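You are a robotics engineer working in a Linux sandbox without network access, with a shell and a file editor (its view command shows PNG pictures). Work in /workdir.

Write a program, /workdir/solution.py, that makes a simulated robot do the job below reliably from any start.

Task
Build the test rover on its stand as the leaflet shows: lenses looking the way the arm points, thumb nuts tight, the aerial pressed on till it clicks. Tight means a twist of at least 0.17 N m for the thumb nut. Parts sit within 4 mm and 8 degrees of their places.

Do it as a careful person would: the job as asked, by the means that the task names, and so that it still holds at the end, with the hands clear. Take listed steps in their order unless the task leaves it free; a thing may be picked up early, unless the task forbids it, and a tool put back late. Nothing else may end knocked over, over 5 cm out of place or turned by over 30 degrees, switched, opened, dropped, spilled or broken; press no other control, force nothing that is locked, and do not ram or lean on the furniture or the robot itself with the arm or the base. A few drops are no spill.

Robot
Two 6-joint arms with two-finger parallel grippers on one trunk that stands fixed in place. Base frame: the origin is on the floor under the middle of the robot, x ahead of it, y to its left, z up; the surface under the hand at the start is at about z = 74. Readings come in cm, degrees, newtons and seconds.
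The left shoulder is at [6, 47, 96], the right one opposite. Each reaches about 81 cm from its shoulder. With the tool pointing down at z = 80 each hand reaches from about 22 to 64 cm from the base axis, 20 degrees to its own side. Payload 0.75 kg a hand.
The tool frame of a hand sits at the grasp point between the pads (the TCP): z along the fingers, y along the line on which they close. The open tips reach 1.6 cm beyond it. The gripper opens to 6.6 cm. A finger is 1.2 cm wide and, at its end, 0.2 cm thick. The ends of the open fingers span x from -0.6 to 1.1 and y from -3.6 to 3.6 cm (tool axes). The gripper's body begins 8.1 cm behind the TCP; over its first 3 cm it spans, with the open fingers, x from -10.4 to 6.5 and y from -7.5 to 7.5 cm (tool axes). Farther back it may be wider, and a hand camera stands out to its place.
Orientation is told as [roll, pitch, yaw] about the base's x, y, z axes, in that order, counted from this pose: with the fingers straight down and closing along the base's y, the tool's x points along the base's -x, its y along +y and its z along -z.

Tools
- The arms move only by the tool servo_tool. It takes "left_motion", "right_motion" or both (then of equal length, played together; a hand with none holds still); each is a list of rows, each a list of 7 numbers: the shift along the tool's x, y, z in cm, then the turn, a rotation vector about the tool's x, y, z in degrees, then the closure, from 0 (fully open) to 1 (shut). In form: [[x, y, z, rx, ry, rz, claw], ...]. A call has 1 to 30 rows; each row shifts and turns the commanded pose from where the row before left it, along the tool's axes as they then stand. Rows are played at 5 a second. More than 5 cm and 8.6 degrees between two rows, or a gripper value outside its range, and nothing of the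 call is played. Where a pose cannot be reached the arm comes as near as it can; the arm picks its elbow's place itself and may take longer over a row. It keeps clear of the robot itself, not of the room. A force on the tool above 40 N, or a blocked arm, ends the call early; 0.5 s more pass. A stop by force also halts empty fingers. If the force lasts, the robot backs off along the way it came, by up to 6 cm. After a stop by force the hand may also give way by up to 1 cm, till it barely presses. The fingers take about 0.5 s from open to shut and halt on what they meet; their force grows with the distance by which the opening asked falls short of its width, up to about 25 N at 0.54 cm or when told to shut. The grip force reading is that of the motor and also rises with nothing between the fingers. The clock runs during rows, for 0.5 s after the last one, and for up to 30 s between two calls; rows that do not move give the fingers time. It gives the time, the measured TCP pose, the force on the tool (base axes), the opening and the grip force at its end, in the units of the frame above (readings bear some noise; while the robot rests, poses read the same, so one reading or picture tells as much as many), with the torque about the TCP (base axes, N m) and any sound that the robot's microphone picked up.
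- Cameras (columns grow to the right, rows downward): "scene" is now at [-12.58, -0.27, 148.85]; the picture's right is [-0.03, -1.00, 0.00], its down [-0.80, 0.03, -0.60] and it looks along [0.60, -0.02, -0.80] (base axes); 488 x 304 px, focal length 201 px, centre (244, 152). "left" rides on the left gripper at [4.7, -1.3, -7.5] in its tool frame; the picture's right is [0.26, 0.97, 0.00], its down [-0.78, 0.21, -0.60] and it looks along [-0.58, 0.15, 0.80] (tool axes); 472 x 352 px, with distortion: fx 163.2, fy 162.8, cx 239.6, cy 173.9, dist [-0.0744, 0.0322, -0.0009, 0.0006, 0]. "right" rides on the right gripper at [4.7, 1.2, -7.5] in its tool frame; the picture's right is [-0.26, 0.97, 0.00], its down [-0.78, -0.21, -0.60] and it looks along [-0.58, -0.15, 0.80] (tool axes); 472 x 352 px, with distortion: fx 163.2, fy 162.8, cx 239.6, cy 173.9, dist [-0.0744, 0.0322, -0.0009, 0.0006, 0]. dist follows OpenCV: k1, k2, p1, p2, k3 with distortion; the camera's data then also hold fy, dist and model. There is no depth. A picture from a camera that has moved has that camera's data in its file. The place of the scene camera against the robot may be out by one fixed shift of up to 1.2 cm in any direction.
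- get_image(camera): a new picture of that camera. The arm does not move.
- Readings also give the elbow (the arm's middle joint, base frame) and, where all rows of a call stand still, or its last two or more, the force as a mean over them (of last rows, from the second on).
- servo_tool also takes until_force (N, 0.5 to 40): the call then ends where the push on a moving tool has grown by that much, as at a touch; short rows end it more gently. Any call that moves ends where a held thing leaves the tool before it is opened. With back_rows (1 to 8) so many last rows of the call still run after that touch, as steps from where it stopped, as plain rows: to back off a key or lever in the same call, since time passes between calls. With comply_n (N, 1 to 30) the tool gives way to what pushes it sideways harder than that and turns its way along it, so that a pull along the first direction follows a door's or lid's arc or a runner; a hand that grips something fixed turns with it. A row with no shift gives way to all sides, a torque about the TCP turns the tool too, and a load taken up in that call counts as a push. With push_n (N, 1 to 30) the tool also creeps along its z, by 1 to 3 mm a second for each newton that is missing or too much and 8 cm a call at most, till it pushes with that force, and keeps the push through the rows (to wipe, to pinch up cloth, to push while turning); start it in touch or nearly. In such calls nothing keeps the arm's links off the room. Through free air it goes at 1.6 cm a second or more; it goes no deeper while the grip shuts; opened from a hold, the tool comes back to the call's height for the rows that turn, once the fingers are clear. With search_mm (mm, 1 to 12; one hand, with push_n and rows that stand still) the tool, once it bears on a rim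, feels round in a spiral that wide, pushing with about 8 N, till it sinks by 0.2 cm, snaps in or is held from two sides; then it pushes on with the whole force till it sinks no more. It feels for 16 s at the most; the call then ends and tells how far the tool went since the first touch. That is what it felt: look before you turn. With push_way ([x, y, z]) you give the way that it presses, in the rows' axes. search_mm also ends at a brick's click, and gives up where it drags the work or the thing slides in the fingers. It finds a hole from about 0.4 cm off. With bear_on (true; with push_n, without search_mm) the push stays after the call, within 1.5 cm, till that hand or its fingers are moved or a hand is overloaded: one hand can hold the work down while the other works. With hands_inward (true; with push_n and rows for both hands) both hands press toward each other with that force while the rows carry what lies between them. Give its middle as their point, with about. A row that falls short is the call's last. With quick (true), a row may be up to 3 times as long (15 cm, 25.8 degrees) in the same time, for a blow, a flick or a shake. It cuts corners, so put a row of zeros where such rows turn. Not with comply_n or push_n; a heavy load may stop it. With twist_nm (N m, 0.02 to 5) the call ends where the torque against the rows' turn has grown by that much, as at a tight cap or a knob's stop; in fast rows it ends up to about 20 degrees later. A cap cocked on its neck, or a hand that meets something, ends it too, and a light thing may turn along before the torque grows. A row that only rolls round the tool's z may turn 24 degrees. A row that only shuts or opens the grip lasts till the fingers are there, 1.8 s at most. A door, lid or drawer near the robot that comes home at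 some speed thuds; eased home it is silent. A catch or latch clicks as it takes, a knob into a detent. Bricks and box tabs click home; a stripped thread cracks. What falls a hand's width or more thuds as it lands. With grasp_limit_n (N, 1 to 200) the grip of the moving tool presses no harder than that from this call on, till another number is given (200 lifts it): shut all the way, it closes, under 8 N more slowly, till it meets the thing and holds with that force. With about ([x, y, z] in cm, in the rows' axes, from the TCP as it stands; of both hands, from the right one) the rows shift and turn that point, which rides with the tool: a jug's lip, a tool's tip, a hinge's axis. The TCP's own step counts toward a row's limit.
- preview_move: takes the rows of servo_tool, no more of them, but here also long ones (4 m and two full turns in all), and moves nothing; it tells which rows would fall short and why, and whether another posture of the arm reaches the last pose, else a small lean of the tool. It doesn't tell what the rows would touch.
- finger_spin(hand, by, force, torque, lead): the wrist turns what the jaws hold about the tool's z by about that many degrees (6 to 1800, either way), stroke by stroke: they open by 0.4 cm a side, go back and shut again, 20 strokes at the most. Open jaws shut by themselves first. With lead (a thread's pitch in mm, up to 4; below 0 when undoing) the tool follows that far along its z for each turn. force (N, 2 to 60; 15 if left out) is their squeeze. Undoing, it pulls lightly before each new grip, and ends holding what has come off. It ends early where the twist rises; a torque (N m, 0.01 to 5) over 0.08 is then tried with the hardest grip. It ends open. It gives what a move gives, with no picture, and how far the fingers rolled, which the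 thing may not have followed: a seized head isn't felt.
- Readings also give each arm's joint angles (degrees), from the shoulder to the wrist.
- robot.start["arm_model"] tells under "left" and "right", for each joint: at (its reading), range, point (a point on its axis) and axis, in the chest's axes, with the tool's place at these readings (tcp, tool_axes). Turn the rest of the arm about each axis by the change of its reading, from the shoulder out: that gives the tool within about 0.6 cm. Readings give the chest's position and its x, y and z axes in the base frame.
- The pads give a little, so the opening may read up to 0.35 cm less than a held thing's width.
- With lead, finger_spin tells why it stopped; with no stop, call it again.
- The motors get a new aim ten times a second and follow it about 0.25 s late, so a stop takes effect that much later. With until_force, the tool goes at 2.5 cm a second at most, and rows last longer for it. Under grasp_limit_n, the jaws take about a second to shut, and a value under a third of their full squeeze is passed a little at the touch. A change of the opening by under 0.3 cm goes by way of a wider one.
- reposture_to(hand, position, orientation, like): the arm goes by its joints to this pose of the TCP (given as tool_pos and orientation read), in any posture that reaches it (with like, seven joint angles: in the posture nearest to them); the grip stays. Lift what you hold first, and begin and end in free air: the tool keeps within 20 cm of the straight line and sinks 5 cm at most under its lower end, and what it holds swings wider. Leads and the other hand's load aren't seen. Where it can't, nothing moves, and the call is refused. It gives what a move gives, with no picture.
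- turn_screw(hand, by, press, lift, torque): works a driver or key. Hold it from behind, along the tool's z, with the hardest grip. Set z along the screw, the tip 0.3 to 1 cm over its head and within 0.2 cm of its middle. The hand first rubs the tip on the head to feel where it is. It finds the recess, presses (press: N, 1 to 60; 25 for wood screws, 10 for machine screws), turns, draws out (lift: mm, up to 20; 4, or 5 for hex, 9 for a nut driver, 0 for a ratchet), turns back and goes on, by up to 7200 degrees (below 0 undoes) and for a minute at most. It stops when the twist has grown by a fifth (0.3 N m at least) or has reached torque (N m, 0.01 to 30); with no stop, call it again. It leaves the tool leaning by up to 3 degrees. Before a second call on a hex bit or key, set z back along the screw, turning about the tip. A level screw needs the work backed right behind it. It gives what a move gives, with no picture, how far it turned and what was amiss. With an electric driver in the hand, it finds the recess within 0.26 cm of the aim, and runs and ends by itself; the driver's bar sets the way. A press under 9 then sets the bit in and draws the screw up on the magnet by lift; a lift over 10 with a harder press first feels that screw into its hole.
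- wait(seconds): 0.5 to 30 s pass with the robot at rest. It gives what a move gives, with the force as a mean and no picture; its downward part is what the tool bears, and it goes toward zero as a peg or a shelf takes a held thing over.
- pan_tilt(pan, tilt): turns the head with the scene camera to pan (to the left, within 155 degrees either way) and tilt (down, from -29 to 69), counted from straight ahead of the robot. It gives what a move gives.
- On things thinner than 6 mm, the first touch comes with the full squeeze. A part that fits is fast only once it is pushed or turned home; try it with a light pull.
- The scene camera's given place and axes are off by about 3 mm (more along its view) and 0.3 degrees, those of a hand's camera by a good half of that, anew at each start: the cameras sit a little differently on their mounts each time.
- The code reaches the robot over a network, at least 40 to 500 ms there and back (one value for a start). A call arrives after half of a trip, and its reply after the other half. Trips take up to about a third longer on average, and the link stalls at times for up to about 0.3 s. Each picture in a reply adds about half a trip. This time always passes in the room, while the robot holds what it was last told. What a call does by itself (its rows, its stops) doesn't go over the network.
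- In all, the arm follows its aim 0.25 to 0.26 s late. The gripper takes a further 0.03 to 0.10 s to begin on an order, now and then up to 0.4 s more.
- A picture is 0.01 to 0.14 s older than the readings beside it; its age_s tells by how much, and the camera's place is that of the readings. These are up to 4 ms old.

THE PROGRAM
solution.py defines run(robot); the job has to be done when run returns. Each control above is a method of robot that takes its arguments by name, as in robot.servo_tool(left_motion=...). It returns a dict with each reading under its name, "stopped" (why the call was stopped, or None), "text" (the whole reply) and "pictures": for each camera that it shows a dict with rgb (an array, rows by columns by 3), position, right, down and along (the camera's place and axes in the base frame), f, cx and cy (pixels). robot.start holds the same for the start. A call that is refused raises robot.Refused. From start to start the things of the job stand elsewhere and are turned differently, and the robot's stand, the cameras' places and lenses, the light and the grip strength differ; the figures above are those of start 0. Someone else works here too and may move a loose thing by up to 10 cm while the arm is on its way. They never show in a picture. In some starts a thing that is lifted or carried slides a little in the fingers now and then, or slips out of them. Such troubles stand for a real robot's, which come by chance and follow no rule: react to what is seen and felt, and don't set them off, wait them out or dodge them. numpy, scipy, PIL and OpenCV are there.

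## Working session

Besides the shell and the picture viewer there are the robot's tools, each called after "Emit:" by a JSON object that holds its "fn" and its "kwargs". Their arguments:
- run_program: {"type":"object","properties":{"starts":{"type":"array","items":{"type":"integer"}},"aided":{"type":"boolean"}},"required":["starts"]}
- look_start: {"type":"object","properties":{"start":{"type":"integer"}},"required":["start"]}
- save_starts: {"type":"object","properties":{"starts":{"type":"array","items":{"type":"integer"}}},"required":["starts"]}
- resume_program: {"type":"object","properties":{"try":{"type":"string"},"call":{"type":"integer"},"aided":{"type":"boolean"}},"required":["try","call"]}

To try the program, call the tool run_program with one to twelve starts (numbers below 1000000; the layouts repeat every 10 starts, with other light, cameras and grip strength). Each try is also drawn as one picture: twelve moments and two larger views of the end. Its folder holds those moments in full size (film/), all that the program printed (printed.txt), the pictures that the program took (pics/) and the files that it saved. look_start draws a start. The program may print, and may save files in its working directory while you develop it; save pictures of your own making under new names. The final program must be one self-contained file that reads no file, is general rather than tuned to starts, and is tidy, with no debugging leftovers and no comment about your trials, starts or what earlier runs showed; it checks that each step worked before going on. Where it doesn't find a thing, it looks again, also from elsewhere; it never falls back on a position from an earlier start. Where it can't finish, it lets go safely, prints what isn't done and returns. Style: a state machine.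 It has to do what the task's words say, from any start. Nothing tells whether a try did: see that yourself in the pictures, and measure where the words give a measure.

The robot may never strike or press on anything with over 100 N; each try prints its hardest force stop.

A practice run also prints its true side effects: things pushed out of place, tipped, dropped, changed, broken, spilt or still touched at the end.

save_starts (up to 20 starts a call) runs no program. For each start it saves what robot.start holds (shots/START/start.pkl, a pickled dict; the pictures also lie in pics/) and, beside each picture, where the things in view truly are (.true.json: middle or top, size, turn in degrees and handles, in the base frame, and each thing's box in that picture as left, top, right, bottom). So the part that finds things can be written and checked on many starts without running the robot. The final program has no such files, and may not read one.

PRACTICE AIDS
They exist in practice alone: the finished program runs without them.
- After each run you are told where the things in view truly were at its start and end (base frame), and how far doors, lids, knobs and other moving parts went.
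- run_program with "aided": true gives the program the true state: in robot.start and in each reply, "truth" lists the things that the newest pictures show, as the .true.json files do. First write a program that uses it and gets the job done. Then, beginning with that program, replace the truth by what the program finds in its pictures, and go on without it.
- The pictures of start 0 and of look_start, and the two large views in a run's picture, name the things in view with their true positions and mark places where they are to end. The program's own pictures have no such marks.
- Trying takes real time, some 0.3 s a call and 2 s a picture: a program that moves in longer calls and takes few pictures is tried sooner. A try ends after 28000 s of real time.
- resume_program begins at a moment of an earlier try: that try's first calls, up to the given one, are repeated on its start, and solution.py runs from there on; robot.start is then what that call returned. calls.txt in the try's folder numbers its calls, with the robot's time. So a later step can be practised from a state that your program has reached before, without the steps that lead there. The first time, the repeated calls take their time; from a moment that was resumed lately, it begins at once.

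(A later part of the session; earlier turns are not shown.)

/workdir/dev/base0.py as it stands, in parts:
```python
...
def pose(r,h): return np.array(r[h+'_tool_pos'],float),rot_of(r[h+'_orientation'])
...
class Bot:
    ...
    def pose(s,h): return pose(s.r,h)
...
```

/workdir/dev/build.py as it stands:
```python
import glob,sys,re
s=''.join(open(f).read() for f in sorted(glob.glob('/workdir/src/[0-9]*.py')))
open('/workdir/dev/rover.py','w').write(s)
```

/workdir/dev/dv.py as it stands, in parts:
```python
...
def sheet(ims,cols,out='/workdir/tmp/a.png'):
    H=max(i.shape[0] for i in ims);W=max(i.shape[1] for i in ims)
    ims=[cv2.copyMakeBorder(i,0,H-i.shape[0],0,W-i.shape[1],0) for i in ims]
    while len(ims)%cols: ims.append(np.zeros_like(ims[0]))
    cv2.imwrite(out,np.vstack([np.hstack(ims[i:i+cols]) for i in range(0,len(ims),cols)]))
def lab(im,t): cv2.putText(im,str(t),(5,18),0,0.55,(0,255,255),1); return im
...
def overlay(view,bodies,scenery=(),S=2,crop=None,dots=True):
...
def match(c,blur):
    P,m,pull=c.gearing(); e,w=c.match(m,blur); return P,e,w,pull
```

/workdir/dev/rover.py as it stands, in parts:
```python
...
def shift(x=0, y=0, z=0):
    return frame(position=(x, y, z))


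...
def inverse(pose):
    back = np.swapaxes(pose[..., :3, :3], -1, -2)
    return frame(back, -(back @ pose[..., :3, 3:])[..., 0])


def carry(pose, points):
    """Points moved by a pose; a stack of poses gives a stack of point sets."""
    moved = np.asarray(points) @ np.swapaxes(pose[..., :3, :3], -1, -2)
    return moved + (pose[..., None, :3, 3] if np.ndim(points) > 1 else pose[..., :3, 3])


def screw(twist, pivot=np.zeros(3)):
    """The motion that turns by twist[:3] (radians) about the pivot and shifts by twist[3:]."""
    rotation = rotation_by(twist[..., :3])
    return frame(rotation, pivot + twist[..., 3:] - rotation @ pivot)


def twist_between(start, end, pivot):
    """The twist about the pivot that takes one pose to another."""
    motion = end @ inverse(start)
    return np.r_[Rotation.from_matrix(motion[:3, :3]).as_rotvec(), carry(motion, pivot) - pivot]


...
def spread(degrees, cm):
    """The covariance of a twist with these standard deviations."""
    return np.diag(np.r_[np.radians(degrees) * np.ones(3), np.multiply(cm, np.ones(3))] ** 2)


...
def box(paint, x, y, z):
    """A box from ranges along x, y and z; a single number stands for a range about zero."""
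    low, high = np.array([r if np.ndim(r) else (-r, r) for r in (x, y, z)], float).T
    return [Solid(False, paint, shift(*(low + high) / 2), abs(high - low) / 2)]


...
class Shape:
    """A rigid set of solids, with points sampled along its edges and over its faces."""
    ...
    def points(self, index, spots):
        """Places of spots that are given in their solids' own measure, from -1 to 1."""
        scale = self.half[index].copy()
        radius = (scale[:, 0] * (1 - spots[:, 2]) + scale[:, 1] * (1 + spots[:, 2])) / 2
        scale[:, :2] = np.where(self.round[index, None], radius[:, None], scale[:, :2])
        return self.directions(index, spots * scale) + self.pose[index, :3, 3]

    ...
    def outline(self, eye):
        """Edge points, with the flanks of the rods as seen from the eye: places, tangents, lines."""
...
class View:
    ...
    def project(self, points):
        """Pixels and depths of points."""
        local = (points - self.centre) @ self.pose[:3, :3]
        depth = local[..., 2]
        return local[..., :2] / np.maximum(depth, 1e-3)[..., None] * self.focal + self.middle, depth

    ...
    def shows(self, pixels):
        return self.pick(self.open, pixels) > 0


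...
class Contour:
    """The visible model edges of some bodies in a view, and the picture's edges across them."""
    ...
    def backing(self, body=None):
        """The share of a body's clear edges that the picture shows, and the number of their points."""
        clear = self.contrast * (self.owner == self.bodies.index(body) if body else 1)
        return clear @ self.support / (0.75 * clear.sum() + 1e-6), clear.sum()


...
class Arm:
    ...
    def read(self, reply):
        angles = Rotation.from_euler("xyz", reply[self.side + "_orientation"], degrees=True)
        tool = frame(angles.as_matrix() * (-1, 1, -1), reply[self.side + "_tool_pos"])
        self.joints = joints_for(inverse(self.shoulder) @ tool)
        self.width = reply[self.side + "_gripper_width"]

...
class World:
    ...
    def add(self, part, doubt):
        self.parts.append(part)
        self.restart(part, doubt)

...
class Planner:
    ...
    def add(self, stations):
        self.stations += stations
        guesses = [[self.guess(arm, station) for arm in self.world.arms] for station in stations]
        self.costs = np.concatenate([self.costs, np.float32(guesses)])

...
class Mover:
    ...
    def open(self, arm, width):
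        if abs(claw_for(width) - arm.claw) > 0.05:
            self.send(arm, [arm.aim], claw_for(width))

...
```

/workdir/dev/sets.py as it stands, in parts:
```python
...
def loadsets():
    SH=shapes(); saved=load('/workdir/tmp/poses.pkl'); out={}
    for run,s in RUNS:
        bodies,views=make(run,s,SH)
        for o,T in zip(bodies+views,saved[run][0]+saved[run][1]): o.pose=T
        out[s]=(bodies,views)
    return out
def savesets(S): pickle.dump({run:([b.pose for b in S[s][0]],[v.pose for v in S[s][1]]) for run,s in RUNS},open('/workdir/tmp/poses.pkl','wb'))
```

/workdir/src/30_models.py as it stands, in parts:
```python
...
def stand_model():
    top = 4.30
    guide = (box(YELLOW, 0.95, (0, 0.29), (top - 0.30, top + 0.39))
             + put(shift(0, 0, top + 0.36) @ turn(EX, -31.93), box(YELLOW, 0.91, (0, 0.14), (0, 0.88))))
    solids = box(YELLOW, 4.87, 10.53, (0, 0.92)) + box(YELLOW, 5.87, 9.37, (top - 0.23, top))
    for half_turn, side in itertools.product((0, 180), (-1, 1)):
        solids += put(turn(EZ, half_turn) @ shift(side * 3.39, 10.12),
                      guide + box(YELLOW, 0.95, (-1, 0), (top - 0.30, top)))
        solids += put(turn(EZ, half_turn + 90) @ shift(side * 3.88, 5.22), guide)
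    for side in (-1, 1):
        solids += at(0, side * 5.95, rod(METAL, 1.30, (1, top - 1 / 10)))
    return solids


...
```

View /workdir/start0/pics/000_scene.png

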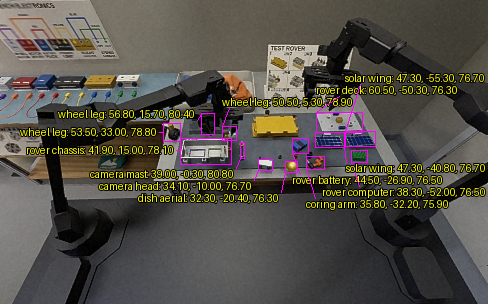

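```bash
cd /workdir; cat runs/013_start1/printed.txt | cut -c1-200 | head -80; ls runs/013_start1 runs/013_start1/film; cat dev/ba.py dev/sets.py
```

```text
[1 0s 1s]     look 1 left 0.81 cam 2.4 0.51
[2 0s 2s]     look 2 right 0.82 cam 6.0 1.35
[2 0s 2s] CHOOSE None None
[2 0s 2s] PLAN chassis (0, 0)
[2 0s 2s]   route 1.0 (0.1s) [('left', 0.3, 'SEAT', 'tilt 30')]
[2 0s 2s] PICK chassis (0, 0)
[3 4s 5s]     travel right [  0 -25 100   0 100  57] dq [-2.47 -1.14  0.88  1.66 -0.19 -1.79]
[5 9s 9s]     travel left [  8  13 128 -37  52 -54] dq [-0.31  0.2  -0.02 -0.78  0.21  0.1 ]
[6 9s 9s]     look 3 left 0.90 cam 0.7 0.64 0.93/419 moved [ 0.1  -0.2   0.   -0.04 -0.03  0.07] est-true [-0.    0.03  0.09] yaw -90/-90 tilt 0/0
[7 10s 11s]     slide left err [-0.5   0.3  -0.3  -0.03 -0.4  -0.01] F[-3  0  2] M[-0.01  0.07 -0.01]
[8 10s 12s]     look 4 left 0.87 cam 0.3 0.05 0.93/380 moved [-0.   -0.    0.   -0.01 -0.    0.02] est-true [-0.01  0.03  0.11] yaw -90/-90 tilt 0/0
[9 12s 13s]     slide left err [-0.4   0.2  -0.    0.18 -0.37  0.05] F[0 0 3] M[-0.02  0.08 -0.01]
[10 13s 14s]     nudge left err [ 0.   -0.5  -0.6  -0.01 -0.25  0.06] F[ 4  0 -3] M[-0.03  0.09  0.09]
[11 14s 14s]     nudge left err [-0.4  -0.   -0.1  -0.05 -0.04  0.11] F[-3  0  1] M[ 0.06 -0.09 -0.02]
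[13 17s 30s]     slide left err [-0.5   0.4  -0.2  -0.15 -0.24  0.  ] F[-1  0 -8] M[0.16 0.04 0.01]
[14 17s 32s]     look 5 left 0.93 cam 0.3 0.08 0.92/271 moved [ 0.1  -0.1  -0.    0.08 -0.05 -0.03] est-true [-0.   -0.05  0.11] yaw -90/-90 tilt 1/1
[14 17s 32s] PLAN chassis (0, 0)
[14 17s 32s]   route 0.5 (0.0s) [('left', 0.25, 'SEAT', 'tilt 30')]
[14 17s 32s] FIT chassis (0, 0)
[15 22s 44s]     travel left [ -35   47   61  -27   59 -112] dq [-0.33  0.75 -0.26  0.74  0.8  -0.48]
[16 22s 45s]     look 6 left 0.90 cam 0.6 0.38 0.93/262 moved [-0.4   0.8   0.3   0.12  0.31 -0.01] est-true [0.04 0.1  0.06] yaw -90/-91 tilt 2/2
[17 23s 47s]     slide left err [ 0.5   0.2  -0.1   0.03  0.05 -0.01] F[ 2 -2 -2] M[0.12 0.26 0.02]
[18 23s 48s]     look 7 left 0.91 cam 0.1 0.05 0.90/263 moved [ 0.    0.   -0.1   0.01 -0.02  0.03] est-true [0.02 0.15 0.03] yaw -90/-90 tilt 1/1
[19 24s 49s]     nudge left err [ 0.2   0.   -0.3   0.01 -0.03 -0.11] F[-2  1  3] M[0.41 0.16 0.03]
[20 25s 51s]     nudge left err [-0.1   0.3   0.4  -0.12 -0.17 -0.29] F[ 4 -3 -2] M[-0.03  0.15 -0.2 ]
[21 26s 54s]     nudge left err [ 0.3   0.6  -0.2  -0.25 -0.12 -0.24] F[-1 -1 -5] M[ 0.01  0.07 -0.02]
[22 27s 56s]     nudge left err [ 0.5   0.3  -0.3  -0.17 -0.09 -0.17] F[ 0 -2 -5] M[0.04 0.26 0.04]
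[23 28s 58s]     nudge left err [-0.   -0.3  -0.2   0.    0.   -0.16] F[ 7 -6 -3] M[ 0.34  0.26 -0.02]
[24 30s 62s]     slide left err [-0.3  -0.2  -0.5  -0.23 -0.45  1.06] F[-6  4 13] M[0.34 0.35 0.03]
[27 34s 68s]     slide left err [ 0.1   0.2  -0.2   0.14  0.03 -0.14] F[ 8 -5 -2] M[-0.05  0.    0.15]
[28 34s 69s]     look 8 left 0.91 cam 0.1 0.06 0.92/404 moved [ 0.1   0.2   0.1  -0.15  0.06  0.1 ] est-true [0.09 0.1  0.12] yaw -90/-90 tilt 0/0
[28 34s 69s]   SEATED? chassis [-0.1   0.   -0.4  -0.41 -0.44  0.39]
[28 34s 69s] CHOOSE chassis (0, 0)
[28 34s 70s] PLAN wheel leg (-7.8, -5.53)
[28 34s 70s]   route 0.6 (0.1s) [('left', 2.15, 'SEAT', 'tilt 15')]
[28 34s 70s] PICK wheel leg (-7.8, -5.53)
[31 46s 78s]     travel left [-18  23  90  12  55 142] dq [-0.04 -0.01  0.13 -0.55 -0.12  0.13]
[32 46s 79s]     look 9 left 0.65 cam 0.3 0.19 0.90/115 moved [ 0.    0.1   0.4  -0.02 -0.01  0.  ] est-true [0.05 0.03 0.  ] yaw -90/-90 tilt 0/0
[33 48s 80s]     slide left err [ 0.    0.9   0.   -0.19 -0.07 -0.33] F[-4  2  2] M[ 0.03  0.09 -0.05]
[34 48s 80s]     look 10 left 0.67 cam 0.2 0.09 0.90/112 moved [ 0.    0.1   0.1   0.   -0.   -0.03] est-true [ 0.05  0.02 -0.02] yaw -90/-90 tilt 0/0
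[35 50s 82s]     slide left err [-0.4   0.5   0.3   0.01 -0.11 -0.07] F[-6  1  0] M[0.02 0.05 0.09]
[37 55s 87s]     slide left err [-0.5   0.6  -0.1  -0.18 -0.16 -0.18] F[ 0  0 -5] M[ 0.06 -0.07  0.03]
[38 55s 87s]     look 11 left 0.66 cam 0.1 0.02 0.90/46 moved [ 0.8   0.1   2.2   0.04  0.13 -0.07] est-true [ 0.07 -0.16 -0.06] yaw -88/-87 tilt 1/1
[38 55s 87s] PLAN wheel leg (-7.8, -5.53)
[38 55s 87s]   route 0.3 (0.0s) [('left', 2.1, 'SEAT', 'tilt 15')]
[38 55s 87s] FIT wheel leg (-7.8, -5.53)
[39 59s 91s]     travel left [-47  34  70  16  68 116] dq [-0.13  0.42 -0.27 -0.    0.34 -0.01]
[40 59s 92s]     look 12 left 0.87 cam 0.2 0.22 0.86/52 moved [ 0.6   0.    0.6  -0.07  0.19  0.05] est-true [ 0.09 -0.01 -0.05] yaw -90/-90 tilt 1/1
[41 61s 94s]     slide left err [ 0.6   0.3   0.1   0.1   0.01 -0.13] F[ 0 -1  2] M[ 0.1   0.02 -0.03]
[42 61s 94s]     look 13 left 0.85 cam 0.1 0.04 0.89/51 moved [ 0.2  -0.2   0.3  -0.02  0.02 -0.03] est-true [ 0.13  0.03 -0.1 ] yaw -90/-90 tilt 1/1
[43 62s 95s]     nudge left err [-0.    0.    0.1   0.02  0.18 -0.51] F[ 5 -6 -2] M[ 0.04 -0.04  0.04]
[44 63s 97s]     nudge left err [ 0.4   0.7   0.1  -0.12  0.27 -0.29] F[-1  0 -4] M[-0.05 -0.05  0.05]
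[45 63s 98s]     nudge left err [ 0.2   0.   -0.3   0.03 -0.09  0.11] F[ 0  1 -4] M[-0.06 -0.01 -0.03]
[46 64s 99s]     nudge left err [-0.2  -0.3  -0.2   0.07 -0.24  0.12] F[ 6 -8 -2] M[ 0.14  0.05 -0.07]
[47 65s 100s]     nudge left err [ 0.3   0.1  -0.   -0.14  0.08 -0.03] F[ 6 -5 -3] M[-0.04 -0.03 -0.05]
[48 66s 101s]     nudge left err [ 0.1   0.2   0.1  -0.06  0.14 -0.  ] F[-4  4 -1] M[ 0.09  0.01 -0.01]
[49 69s 104s]     slide left err [ 0.2  -0.2   0.5   0.08  0.05  0.65] F[-4  3 12] M[0.22 0.11 0.1 ]
[52 73s 108s]     slide left err [ 0.5   0.3  -0.3  -0.07 -0.02 -0.09] F[ 0  0 -4] M[-0.07 -0.05  0.06]
[53 73s 108s]     look 14 left 0.86 cam 0.1 0.05 0.85/97 moved [ 0.2  -1.4  -1.    0.01 -0.06 -0.03] est-true [ 0.05  0.01 -0.24] yaw -91/-91 tilt 2/2
[53 73s 108s]   SEATED? wheel leg [ 0.5  -1.6  -0.4  -0.01 -0.08 -0.09]
[53 73s 108s] CHOOSE wheel leg (-7.8, -5.53)
[53 73s 109s] PLAN wheel leg (0, -5.53)
[53 73s 109s]   route 0.6 (0.0s) [('left', 2.15, 'SEAT', 'tilt 15')]
[53 73s 109s] PICK wheel leg (0, -5.53)
[55 82s 113s]     travel left [ -23   39   64   -9   67 -135] dq [ 0.08  0.2  -0.48 -0.21  0.52 -0.03]
[56 82s 114s]     look 15 left 0.70 cam 0.2 0.04 0.22/127 moved [-0.2  0.   0.1 -0.   0.   0. ] est-true [-6.45 -2.13  2.39] yaw -155/11 tilt 0/109
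[57 84s 115s]     slide left err [-0.2   0.3  -0.2  -0.03 -0.13 -0.11] F[-7  3  0] M[0.07 0.08 0.03]
[58 84s 116s]     look 16 left 0.68 cam 0.0 0.02 0.20/135 moved [ 0.1   0.1   0.1  -0.01  0.02  0.01] est-true [-6.45 -2.11  2.4 ] yaw -155/11 tilt 0/109
[59 86s 117s]     slide left err [-0.1   0.2   0.1  -0.03 -0.07 -0.11] F[-7  3  2] M[-0.02  0.05 -0.09]
Traceback (most recent call last):
  File "/workdir/dev/harness.py", line 98, in main
    b.run(state or b.survey)
    ~~~~~^^^^^^^^^^^^^^^^^^^
  File "/workdir/dev/rover.py", line 1379, in run
    state = state()
  File "/workdir/dev/harness.py", line 30, in <lambda>
    old=getattr(cls,name); setattr(cls,name,lambda s,*a,**k:f(old,s,*a,**k))
                                                            ~^^^^^^^^^^^^^^
  File "/workdir/dev/harness.py", line 75, in f
    r=old(s,*a)
runs/013_start1:
calls.txt
ck_0002_choose.pkl
ck_0002_pick.pkl
ck_0002_plan.pkl
ck_0014_fit.pkl
ck_0014_plan.pkl
ck_0028_choose.pkl
ck_0028_pick.pkl
ck_0028_plan.pkl
ck_0038_fit.pkl
ck_0038_plan.pkl
ck_0053_choose.pkl
ck_0053_pick.pkl
ck_0053_plan.pkl
film
film.png
moves.pkl
p001.pkl
p002.pkl
p003.pkl
p004.pkl
p005.pkl
p006.pkl
p007.pkl
p008.pkl
p009.pkl
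p010.pkl
p011.pkl
p012.pkl
p013.pkl
p014.pkl
p015.pkl
p016.pkl
pics
printed.txt
solution.py

runs/013_start1/film:
00_0s.png
01_6s.png
02_16s.png
03_22s.png
04_27s.png
05_33s.png
06_51s.png
07_59s.png
08_65s.png
09_70s.png
10_87s.png
11_89s.png
# fits the float literals of src/30_models.py; usage: ba.py blur blur ...
from sets import *
import ast
F='/workdir/src/30_models.py'; src=open(F).read(); tree=ast.parse(src); P=[]
class Tr(ast.NodeTransformer):
    fn=None
    def visit_FunctionDef(s,n):
        s.fn=n.name[:-6] if n.name.endswith('_model') else None; s.generic_visit(n); s.fn=None; return n
    def visit_Constant(s,n):
        if isinstance(n.value,float) and s.fn:
            P.append((s.fn,n.lineno,n.col_offset,n.end_col_offset,n.value)); return ast.parse(f'PV[{len(P)-1}]',mode='eval').body
        return n
tree=ast.fix_missing_locations(Tr().visit(tree)); PV=np.array([p[4] for p in P]); P0=PV.copy(); env=dict(vars(rover),PV=PV); exec(compile(tree,F,'exec'),env)
lines=src.split('\n'); ang=np.array([lines[p[1]-1][:p[2]].rstrip('-').endswith(('EX, ','EY, ')) for p in P]); psig=np.where(ang,10,0.5)
names=sorted({p[0] for p in P}); SH={k:Shape(env[k+'_model']()) for k in names}
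saved=load('/workdir/tmp/poses.pkl'); sets=[]
for run,s in RUNS:
    bodies,views=make(run,s,SH)
    for o,T in zip(bodies+views,saved[run][0]+saved[run][1]): o.pose=T
    sets.append((run,s,bodies,views))
class Lite(Shape):
    def __init__(s,solids): s.round=np.array([x.round for x in solids]); s.pose=np.array([x.pose for x in solids]); s.half=np.array([x.half for x in solids])
PRI=load('/workdir/tmp/pri.pkl'); n=len(P); slot={}
for _,_,bodies,views in sets:
    for o in bodies[4:]+views: slot[o]=n; n+=6
for blur in map(float,sys.argv[1:]):
    pert={k:[] for k in names}
    for i,p in enumerate(P):
        PV[i]+=1e-3; pert[p[0]].append((i,Lite(env[p[0]+'_model']()))); PV[i]-=1e-3
    A=np.zeros((n,n)); g=np.zeros(n); I=np.arange(len(P)); ps=np.where(abs(P0)<.65,.001 if blur>.9 else .02,psig); A[I,I]=1/ps**2; g[I]=(P0-PV)/ps**2; Q=[]; E2=[]
    for run,s,bodies,views in sets:
        Bi=inverse(bench_of(s))
        for b in bodies[4:]:
            sl=slice(slot[b],slot[b]+6); t=getattr(b,'truth',None)
            if t is None: T0=shift(*b.pose[:3,3]); C=spread(.05,.5)
            elif t['tilt']: T0=b.pose.copy(); T0[:3,3]+=carry(Bi,t['centre'])-b.centre; C=spread(3,.025)
            else: T0=Bi@shift(*t['centre'])@turn(EZ,t['yaw'])@shift(*-b.shape.middle); C=spread([.1,.1,.3],.025)
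            K=np.linalg.inv(C); A[sl,sl]+=K; g[sl]+=K@twist_between(b.pose,T0,b.centre)
            if t and run==RUNS[0][0]:
                S=b.shape; J=np.zeros((3,n))
                for i,L in pert[b.name]: J[:,i]=(np.ptp(L.points(S.edge_solids,S.edge_spots),axis=0)-(S.high-S.low))/1e-3
                A+=J.T@J/.03**2; g+=J.T@(t['size']-(S.high-S.low))/.03**2
        for v in views:
            sl=slice(slot[v],slot[v]+6); K=np.linalg.inv(spread(.5,.15) if v.cam!='scene' else spread(.5,1)); A[sl,sl]+=K; g[sl]+=K@twist_between(v.pose,PRI.get((s,v.name),v.read),v.centre)
            for b in bodies: b.shape.outline(carry(inverse(b.pose),v.centre)); b.dev=b.shape.dev
            c=Contour(v,bodies,bodies,int(2.5*blur+2),spacing=2); X,e,w,pull=match(c,blur); v.q=c.support[c.contrast>.5].mean(); Q.append(v.q); E2.append((w*e*e).sum()/w.sum())
            w=w/(0.7*blur)**2
            for k,b in enumerate(bodies):
                m=c.owner==k
                if not m.any(): continue
                cols=list(range(slot[v],slot[v]+6)); J=[-np.cross(X[m]-v.centre,pull[m]),-pull[m]]
                if b in slot: cols+=range(slot[b],slot[b]+6); J+=[np.cross(X[m]-b.centre,pull[m]),pull[m]]
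                pl=pull[m]@b.pose[:3,:3]
                for i,L in pert[b.name]: cols.append(i); J.append((((L.points(c.dev[0][m],c.dev[1][m])-c.local[m])/1e-3)*pl).sum(1)[:,None])
                J=np.hstack(J); A[np.ix_(cols,cols)]+=J.T*w[m]@J; g[cols]+=J.T@(w[m]*e[m])
    C=np.linalg.inv(A); x=C@g*1.5; PV+=np.clip(x[:len(P)],-.3*psig*blur,.3*psig*blur); sd=np.sqrt(np.diag(C))[:len(P)]
    for o,k in slot.items(): o.pose=screw(x[k:k+6],o.centre)@o.pose
    SH={k:Shape(env[k+'_model']()) for k in names}
    for _,_,bodies,_ in sets:
        for b in bodies: b.shape=SH[b.name]
    print(blur,'q %.3f min %.2f rms %.2f step %.3f'%(np.mean(Q),min(Q),np.sqrt(np.mean(E2)),np.abs(x[:len(P)][~ang]).mean()),flush=True)
for p,v,d in list(zip(P,PV,sd)).__class__(sorted(zip(P,PV,sd),key=lambda z:(z[0][1],-z[0][2]))):
    l=lines[p[1]-1]; t=f'{v:.2f}'; pre=l[:p[2]]
    if v<0 and pre.endswith('-'): pre=pre[:-1]; t=t[1:]
    lines[p[1]-1]=pre+t+l[p[3]:]
open(F,'w').write('\n'.join(lines))
print('unsure',[(p[0],round(float(v),2)) for p,v,d in zip(P,PV,sd) if d>.06])
print('poor',[(s,v.name[:3],round(float(v.q),2)) for _,s,_,views in sets for v in views if v.q<np.mean(Q)-.12])
pickle.dump({run:([b.pose for b in bodies],[v.pose for v in views]) for run,s,bodies,views in sets},open('/workdir/tmp/poses.pkl','wb'))
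from dv import *
FIX=['table','stand','rack','holders']
def shapes(): return {k[:-6]:Shape(v()) for k,v in list(vars(rover).items()) if k.endswith('_model')}
def make(run,s,SH):
    B=bench_of(s); Bi=inverse(B); bodies=[Body(k,SH[k],np.eye(4)) for k in FIX]
    for t in truth_of(s):
        k=KIND[t['name']]; b=Body(k,SH[k],None)
        b.alts=[Bi@shift(*t['centre'])@turn(EZ,t['yaw']+y)@turn(EY,g*t['tilt'])@shift(*-SH[k].middle) for g in (1,-1) for y in ((0,180) if k=='leg' else range(0,360,10))] if t['tilt'] else None
        b.pose=Bi@shift(*t['centre'])@turn(EZ,t['yaw'])@shift(*-SH[k].middle); b.truth=t; bodies.append(b)
    bodies.append(Body('whip',SH['whip'],shift(-17,-8,.6)))
    views=[]
    for f in sorted(glob.glob(f'/workdir/runs/{run}/v*.pkl')):
        d=load(f); C=campose(d['pic']); v=View(d['pic'],Bi@C); v.read=v.pose.copy(); v.name=f.split('/')[-1][1:-4]; v.r=d['r']; v.cam=d['cam']
        if d['cam']!='scene': v.hide_fingers(inverse(toolpose(d['r'],d['cam']))@C,d['r'][d['cam']+'_gripper_width'],6)
        views.append(v)
    return bodies,views
RUNS=[('007_start1',1),('010_start58',58),('010_start43',43)]
def coarse(v,bodies,scen):
    c=Contour(v,bodies,scen,26,spacing=7); P,e,w,pull=c.match(8)
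    J=-np.cross(P-v.centre,pull); S=cv2.GaussianBlur(c.strength.astype(np.float32),(25,1),4)*10
    g=np.radians(np.arange(-7,7.1,1)); G=np.array(list(itertools.product(g,g,g)))
    i=np.clip(np.rint((G@J.T+26)*2).astype(int),0,S.shape[1]-1)
    sc=(np.log(np.minimum(S,1)+.2)[np.arange(len(P)),i]*(.2+c.contrast)).sum(1); v.pose=screw(np.r_[G[sc.argmax()],0,0,0],v.centre)@v.pose
if __name__=='__main__':
    SH=shapes(); out={}
    for run,s in RUNS:
        bodies,views=make(run,s,SH); sure=[b for b in bodies if getattr(b,'alts',None) is None]; t=time.time()
        for v in views:
            if v.cam!='scene': coarse(v,sure,sure)
            for reach,bl in((10,(4,4,3,3,2)),(6,(2,1.5,1.5,1,1))):
                c=Contour(v,sure,sure,reach); adjust([c],{v:(v.read,spread(4,1))},bl)
            tw=twist_between(v.read,v.pose,v.read[:3,3]); v.q=c.support[c.contrast>.5].mean()
        print(run,(time.time()-t)/len(views),np.array([v.q for v in views]))
        for b in bodies:
            if b not in sure:
                vs=sorted([v for v in views if v.shows(v.project(b.centre)[0])],key=lambda v:norm(v.centre-b.centre))[:5]; sc=[]
                for T in b.alts:
                    b.pose=T; cs=[Contour(v,[b],sure,8) for v in vs]; [c.match(3) for c in cs]; sc.append(np.mean(np.concatenate([c.support[c.contrast>.5] for c in cs])))
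                b.pose=b.alts[int(np.argmax(sc))]; print(b.name,max(sc),np.argmax(sc))
        out[run]=([b.pose for b in bodies],[v.pose for v in views])
        if s==58: sheet([lab(overlay(views[i],bodies,S=1.4),views[i].name) for i in (1,14,27,31,38,43)],3)
    pickle.dump(out,open('/workdir/tmp/poses.pkl','wb'))
def loadsets():
    SH=shapes(); saved=load('/workdir/tmp/poses.pkl'); out={}
    for run,s in RUNS:
        bodies,views=make(run,s,SH)
        for o,T in zip(bodies+views,saved[run][0]+saved[run][1]): o.pose=T
        out[s]=(bodies,views)
    return out
def savesets(S): pickle.dump({run:([b.pose for b in S[s][0]],[v.pose for v in S[s][1]]) for run,s in RUNS},open('/workdir/tmp/poses.pkl','wb'))
```

```bash
cd /workdir/dev; cat > /tmp/t.py <<'E'
import sys; sys.path.insert(0,'/workdir/dev')
from sets import *
S=loadsets(); L=[]
for s,(bodies,views) in S.items():
    for v in views:
        p,d=v.project(np.array([0,0,4.]))
        if d>0 and v.shows(p): L.append((norm(v.centre-[0,0,4]),s,v,bodies))
L.sort(key=lambda x:x[0])
for d,s,v,b in L[:14]: print(round(d),s,v.name,v.centre)
ims=[lab(overlay(v,b,S=4,crop=((0,0,3.5),13,640),dots=False),f'{s} {v.name}') for d,s,v,b in L[:4]]
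sheet(ims,2)
E
python3 /tmp/t.py
```

```text
14 58 032_right_dish [-5.23  2.86 16.18]
18 58 031_right_dish [-12.53   1.6   17.35]
18 43 030_right_head [-16.01   2.39  12.9 ]
19 58 033_right_dish [-13.75   7.78  14.29]
19 43 032_right_stand [  5.61 -10.77  18.47]
19 1 009_right_stand [ 1.51 -7.15 21.46]
21 58 030_right_dish [-16.68  -4.12  15.59]
21 1 011_right_stand [  1.53 -18.4   14.04]
23 1 007_right_head [-19.68   3.63  14.31]
23 58 004_left_leg [-12.39  11.21  20.11]
24 43 033_right_stand [  4.65 -20.47  14.85]
25 43 029_right_head [-23.46  -3.73  11.56]
26 43 035_right_stand [-11.1  -21.    13.36]
26 58 002_left_leg [-21.07   6.07  18.15]
```

View /workdir/tmp/a.png

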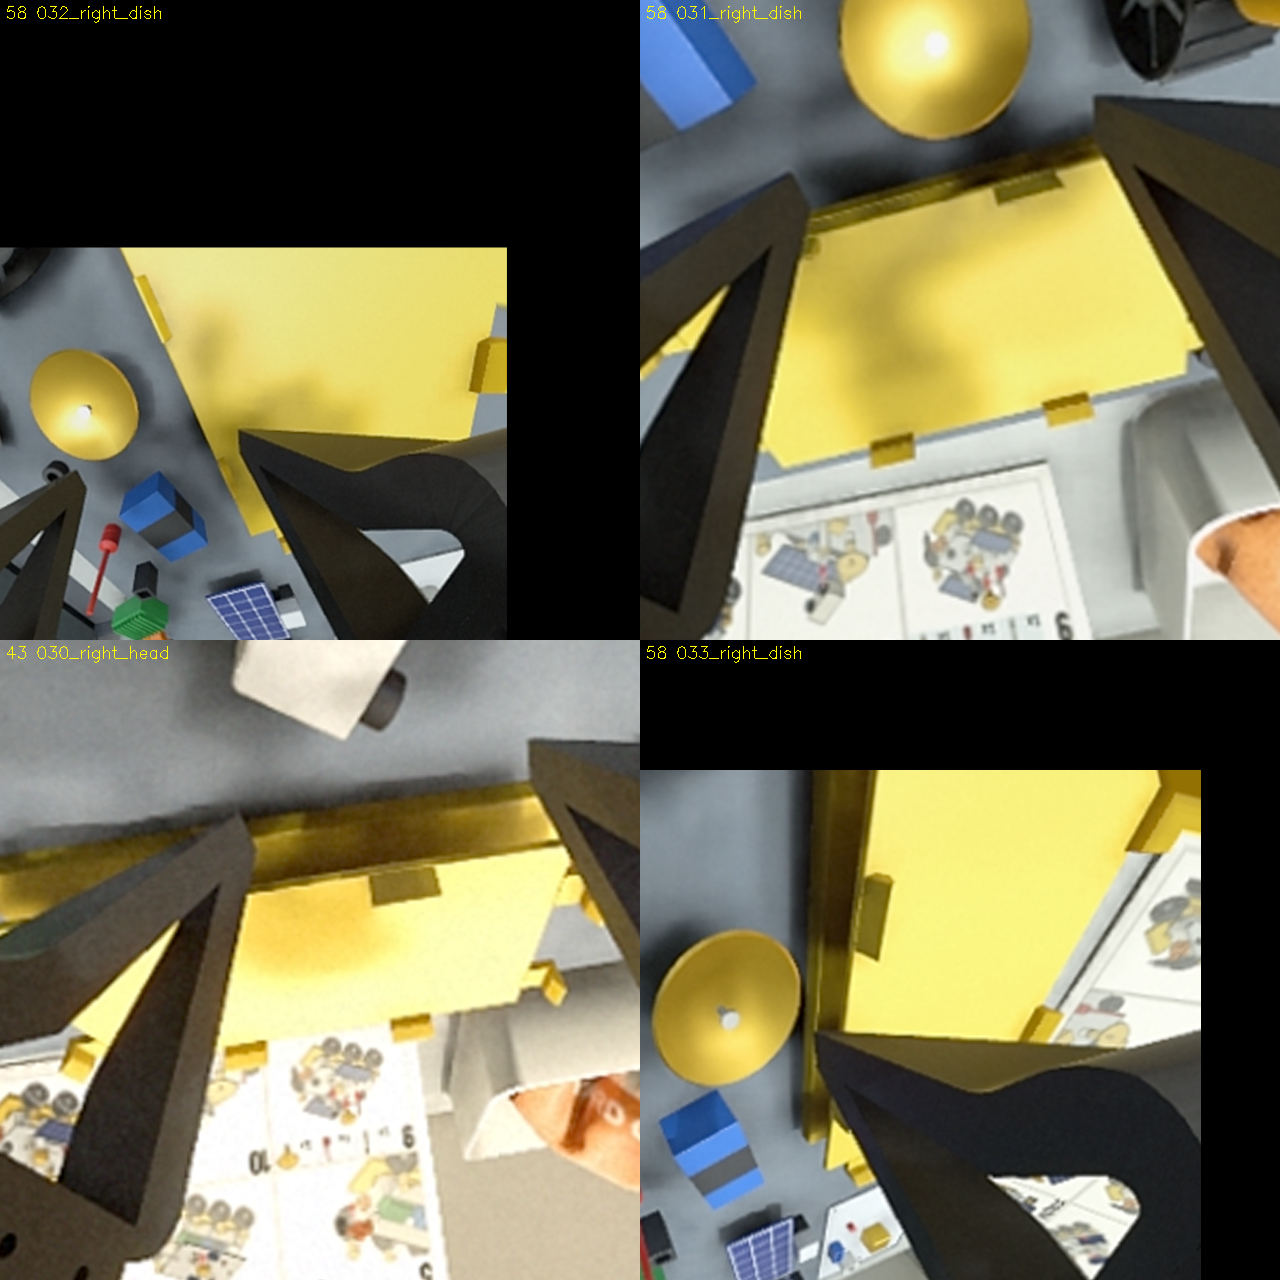

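```bash
cd /workdir/dev; cat > /tmp/t.py <<'E'
import sys; sys.path.insert(0,'/workdir/dev')
from sets import *
S=loadsets(); ims=[]
for s,n in((43,'032'),(1,'009'),(1,'011'),(43,'033'),(43,'035'),(1,'010')):
    b,vs=S[s]; v=[v for v in vs if v.name.startswith(n)][0]
    ims+=[lab(overlay(v,b,S=4,crop=((0,0,3.5),13,520),dots=True),f'{s} {v.name}')]
sheet(ims,3)
E
python3 /tmp/t.py
```

```text
(no output)
```

View /workdir/tmp/a.png

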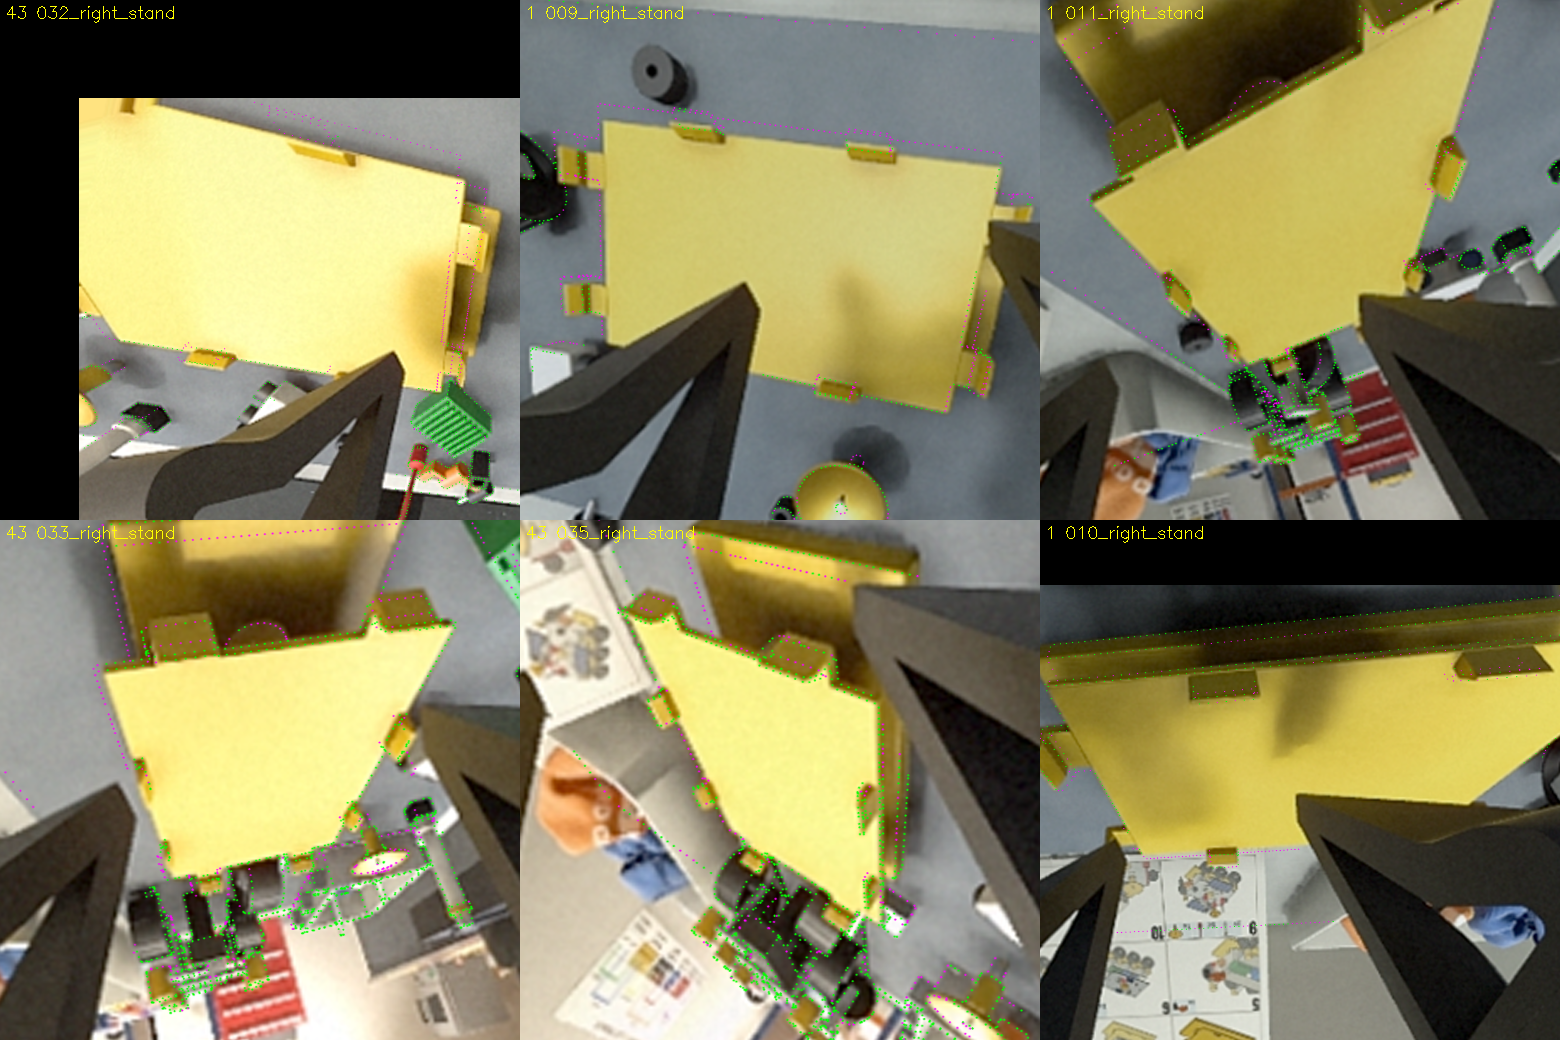

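```bash
cd /workdir; cp src/30_models.py tmp/models_bak1.py; cp tmp/poses.pkl tmp/poses_bak1.pkl
python3 - <<'E'
s=open('/workdir/src/30_models.py').read()
s=s.replace("box(YELLOW, 4.87, 10.53, (0, 0.92)) + box(YELLOW, 5.87, 9.37,","box(YELLOW, 4.4, 10.53, (0, 0.92)) + box(YELLOW, 5.4, 9.1,")
open('/workdir/src/30_models.py','w').write(s)
E
cat > dev/ba2.py <<'E'
# fits the float literals of chosen models to pictures; see fit()
from dv import *
import ast
F='/workdir/src/30_models.py'
class Lite(Shape):
    def __init__(s,solids): s.round=np.array([x.round for x in solids]); s.pose=np.array([x.pose for x in solids]); s.half=np.array([x.half for x in solids])
def fit(names,shots,priors,blurs,write=True,small=.02):
    """shots: [(view,[bodies])]; bodies with .model in names get the fitted shape; priors {thing:(pose,cov)}"""
    src=open(F).read(); tree=ast.parse(src); P=[]
    class Tr(ast.NodeTransformer):
        fn=None
        def visit_FunctionDef(s,n):
            s.fn=n.name[:-6] if n.name[:-6] in names else None; s.generic_visit(n); s.fn=None; return n
        def visit_Constant(s,n):
            if isinstance(n.value,float) and s.fn:
                P.append((s.fn,n.lineno,n.col_offset,n.end_col_offset,n.value)); return ast.parse(f'PV[{len(P)-1}]',mode='eval').body
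            return n
    tree=ast.fix_missing_locations(Tr().visit(tree)); PV=np.array([p[4] for p in P]); P0=PV.copy(); env=dict(vars(rover),PV=PV); exec(compile(tree,F,'exec'),env)
    lines=src.split('\n'); ang=np.array([lines[p[1]-1][:p[2]].rstrip('-').endswith(('EX, ','EY, ')) for p in P],bool); psig=np.where(ang,10,0.5)
    n=len(P); slot={}
    for o in priors: slot[o]=n; n+=6
    def reshape():
        SH={k:Shape(env[k+'_model']()) for k in names}
        for v,bodies in shots:
            for b in bodies:
                if getattr(b,'model',None) in SH: b.shape=SH[b.model]
    reshape()
    for blur in blurs:
        pert={k:[] for k in names}
        for i,p in enumerate(P):
            PV[i]+=1e-3; pert[p[0]].append((i,Lite(env[p[0]+'_model']()))); PV[i]-=1e-3
        A=np.zeros((n,n)); g=np.zeros(n); I=np.arange(len(P)); ps=np.where(abs(P0)<.65,small/20 if blur>.9 else small,psig); A[I,I]=1/ps**2; g[I]=(P0-PV)/ps**2; Q=[]
        for o,(T0,C) in priors.items():
            sl=slice(slot[o],slot[o]+6); K=np.linalg.inv(C); A[sl,sl]+=K; g[sl]+=K@twist_between(o.pose,T0,o.centre)
        for v,bodies in shots:
            for b in bodies: b.shape.outline(carry(inverse(b.pose),v.centre)); b.dev=b.shape.dev
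            c=Contour(v,bodies,bodies,int(2.5*blur+2),spacing=2); X,e,w,pull=match(c,blur); w=w/(0.7*blur)**2
            for k,b in enumerate(bodies):
                m=c.owner==k
                if not m.any(): continue
                cols=[]; J=[]
                if v in slot: cols+=range(slot[v],slot[v]+6); J+=[-np.cross(X[m]-v.centre,pull[m]),-pull[m]]
                if b in slot: cols+=range(slot[b],slot[b]+6); J+=[np.cross(X[m]-b.centre,pull[m]),pull[m]]
                pl=pull[m]@b.pose[:3,:3]
                if getattr(b,'model',None) in pert: Q.append(c.backing(b))
                for i,L in pert.get(getattr(b,'model',None),()): cols.append(i); J.append((((L.points(c.dev[0][m],c.dev[1][m])-c.local[m])/1e-3)*pl).sum(1)[:,None])
                if cols: J=np.hstack(J); A[np.ix_(cols,cols)]+=J.T*w[m]@J; g[cols]+=J.T@(w[m]*e[m])
        C=np.linalg.inv(A); x=C@g*1.5; PV+=np.clip(x[:len(P)],-.3*psig*blur,.3*psig*blur); sd=np.sqrt(np.diag(C))[:len(P)]
        for o,k in slot.items(): o.pose=screw(x[k:k+6],o.centre)@o.pose
        reshape(); Q=np.array(Q)
    print('backing %.3f'%np.average(Q[:,0],weights=Q[:,1]))
    ch=set()
    for p,v in sorted(zip(P,PV),key=lambda z:(z[0][1],-z[0][2])):
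        l=lines[p[1]-1]; t=f'{v:.2f}'; pre=l[:p[2]]
        if v<0 and pre.endswith('-'): pre=pre[:-1]; t=t[1:]
        lines[p[1]-1]=pre+t+l[p[3]:]; ch.add(p[1]-1)
    print('\n'.join(lines[i] for i in sorted(ch)))
    if write: open(F,'w').write('\n'.join(lines))
    print('unsure',[(p[0],round(float(v),2)) for p,v,d in zip(P,PV,sd) if d>.06])
E
cat > /tmp/t.py <<'E'
import sys; sys.path.insert(0,'/workdir/dev')
from sets import *
from ba2 import fit
S=loadsets(); shots=[]; pri={}
for s,(bodies,views) in S.items():
    for b in bodies:
        if b.name=='deck': b.pose=shift(z=-.18)@b.pose
    st=bodies[1]; st.model='stand'; st.pose=shift(-.45,-.3); pri[st]=(st.pose,spread((.01,.01,1),(1,1,.001)))
    for v in views:
        p,d=v.project(np.array([0,0,4.]))
        if d>0 and v.shows(p) and d<40: shots.append((v,bodies)); pri[v]=(v.pose,spread(.4,.15))
print(len(shots))
fit(['stand'],shots,pri,(3,3,2,2,2,1.5,1.5,1,1,1,.8,.8,.7,.7))
for s,(b,_) in S.items(): print(s,twist_between(np.eye(4),b[1].pose,np.zeros(3))*[57,57,57,1,1,1])
ims=[]
for s,n in((43,'032'),(1,'009'),(1,'011'),(43,'033'),(43,'035'),(1,'010')):
    b,vs=S[s]; v=[v for v in vs if v.name.startswith(n)][0]
    ims+=[lab(overlay(v,b,S=4,crop=((0,0,3.5),13,480),dots=True),f'{s} {v.name}')]
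sheet(ims,3); savesets(S)
E
time python3 /tmp/t.py
```

```text
27
backing 0.893
    top = 4.42
    guide = (box(YELLOW, 0.85, (0, 0.33), (top - 0.33, top + 0.46))
             + put(shift(0, 0, top + 0.35) @ turn(EX, -23.04), box(YELLOW, 0.95, (0, 0.05), (0, 0.79))))
    solids = box(YELLOW, 4.46, 10.95, (0, 1.05)) + box(YELLOW, 5.50, 9.21, (top - 0.27, top))
        solids += put(turn(EZ, half_turn) @ shift(side * 3.20, 10.14),
                      guide + box(YELLOW, 0.83, (-1, 0), (top - 0.30, top)))
        solids += put(turn(EZ, half_turn + 90) @ shift(side * 3.88, 5.13), guide)
        solids += at(0, side * 6.01, rod(METAL, 1.21, (1, top - 1 / 10)))
unsure [('stand', 23.04)]
1 [ 0.   -0.   -0.01 -0.44 -0.48  0.  ]
58 [-0.    0.    0.11 -0.44 -0.48  0.  ]
43 [ 0.   -0.    0.06 -0.43 -0.48 -0.  ]
real	0m18.268s
user	0m18.006s
sys	0m0.236s
```

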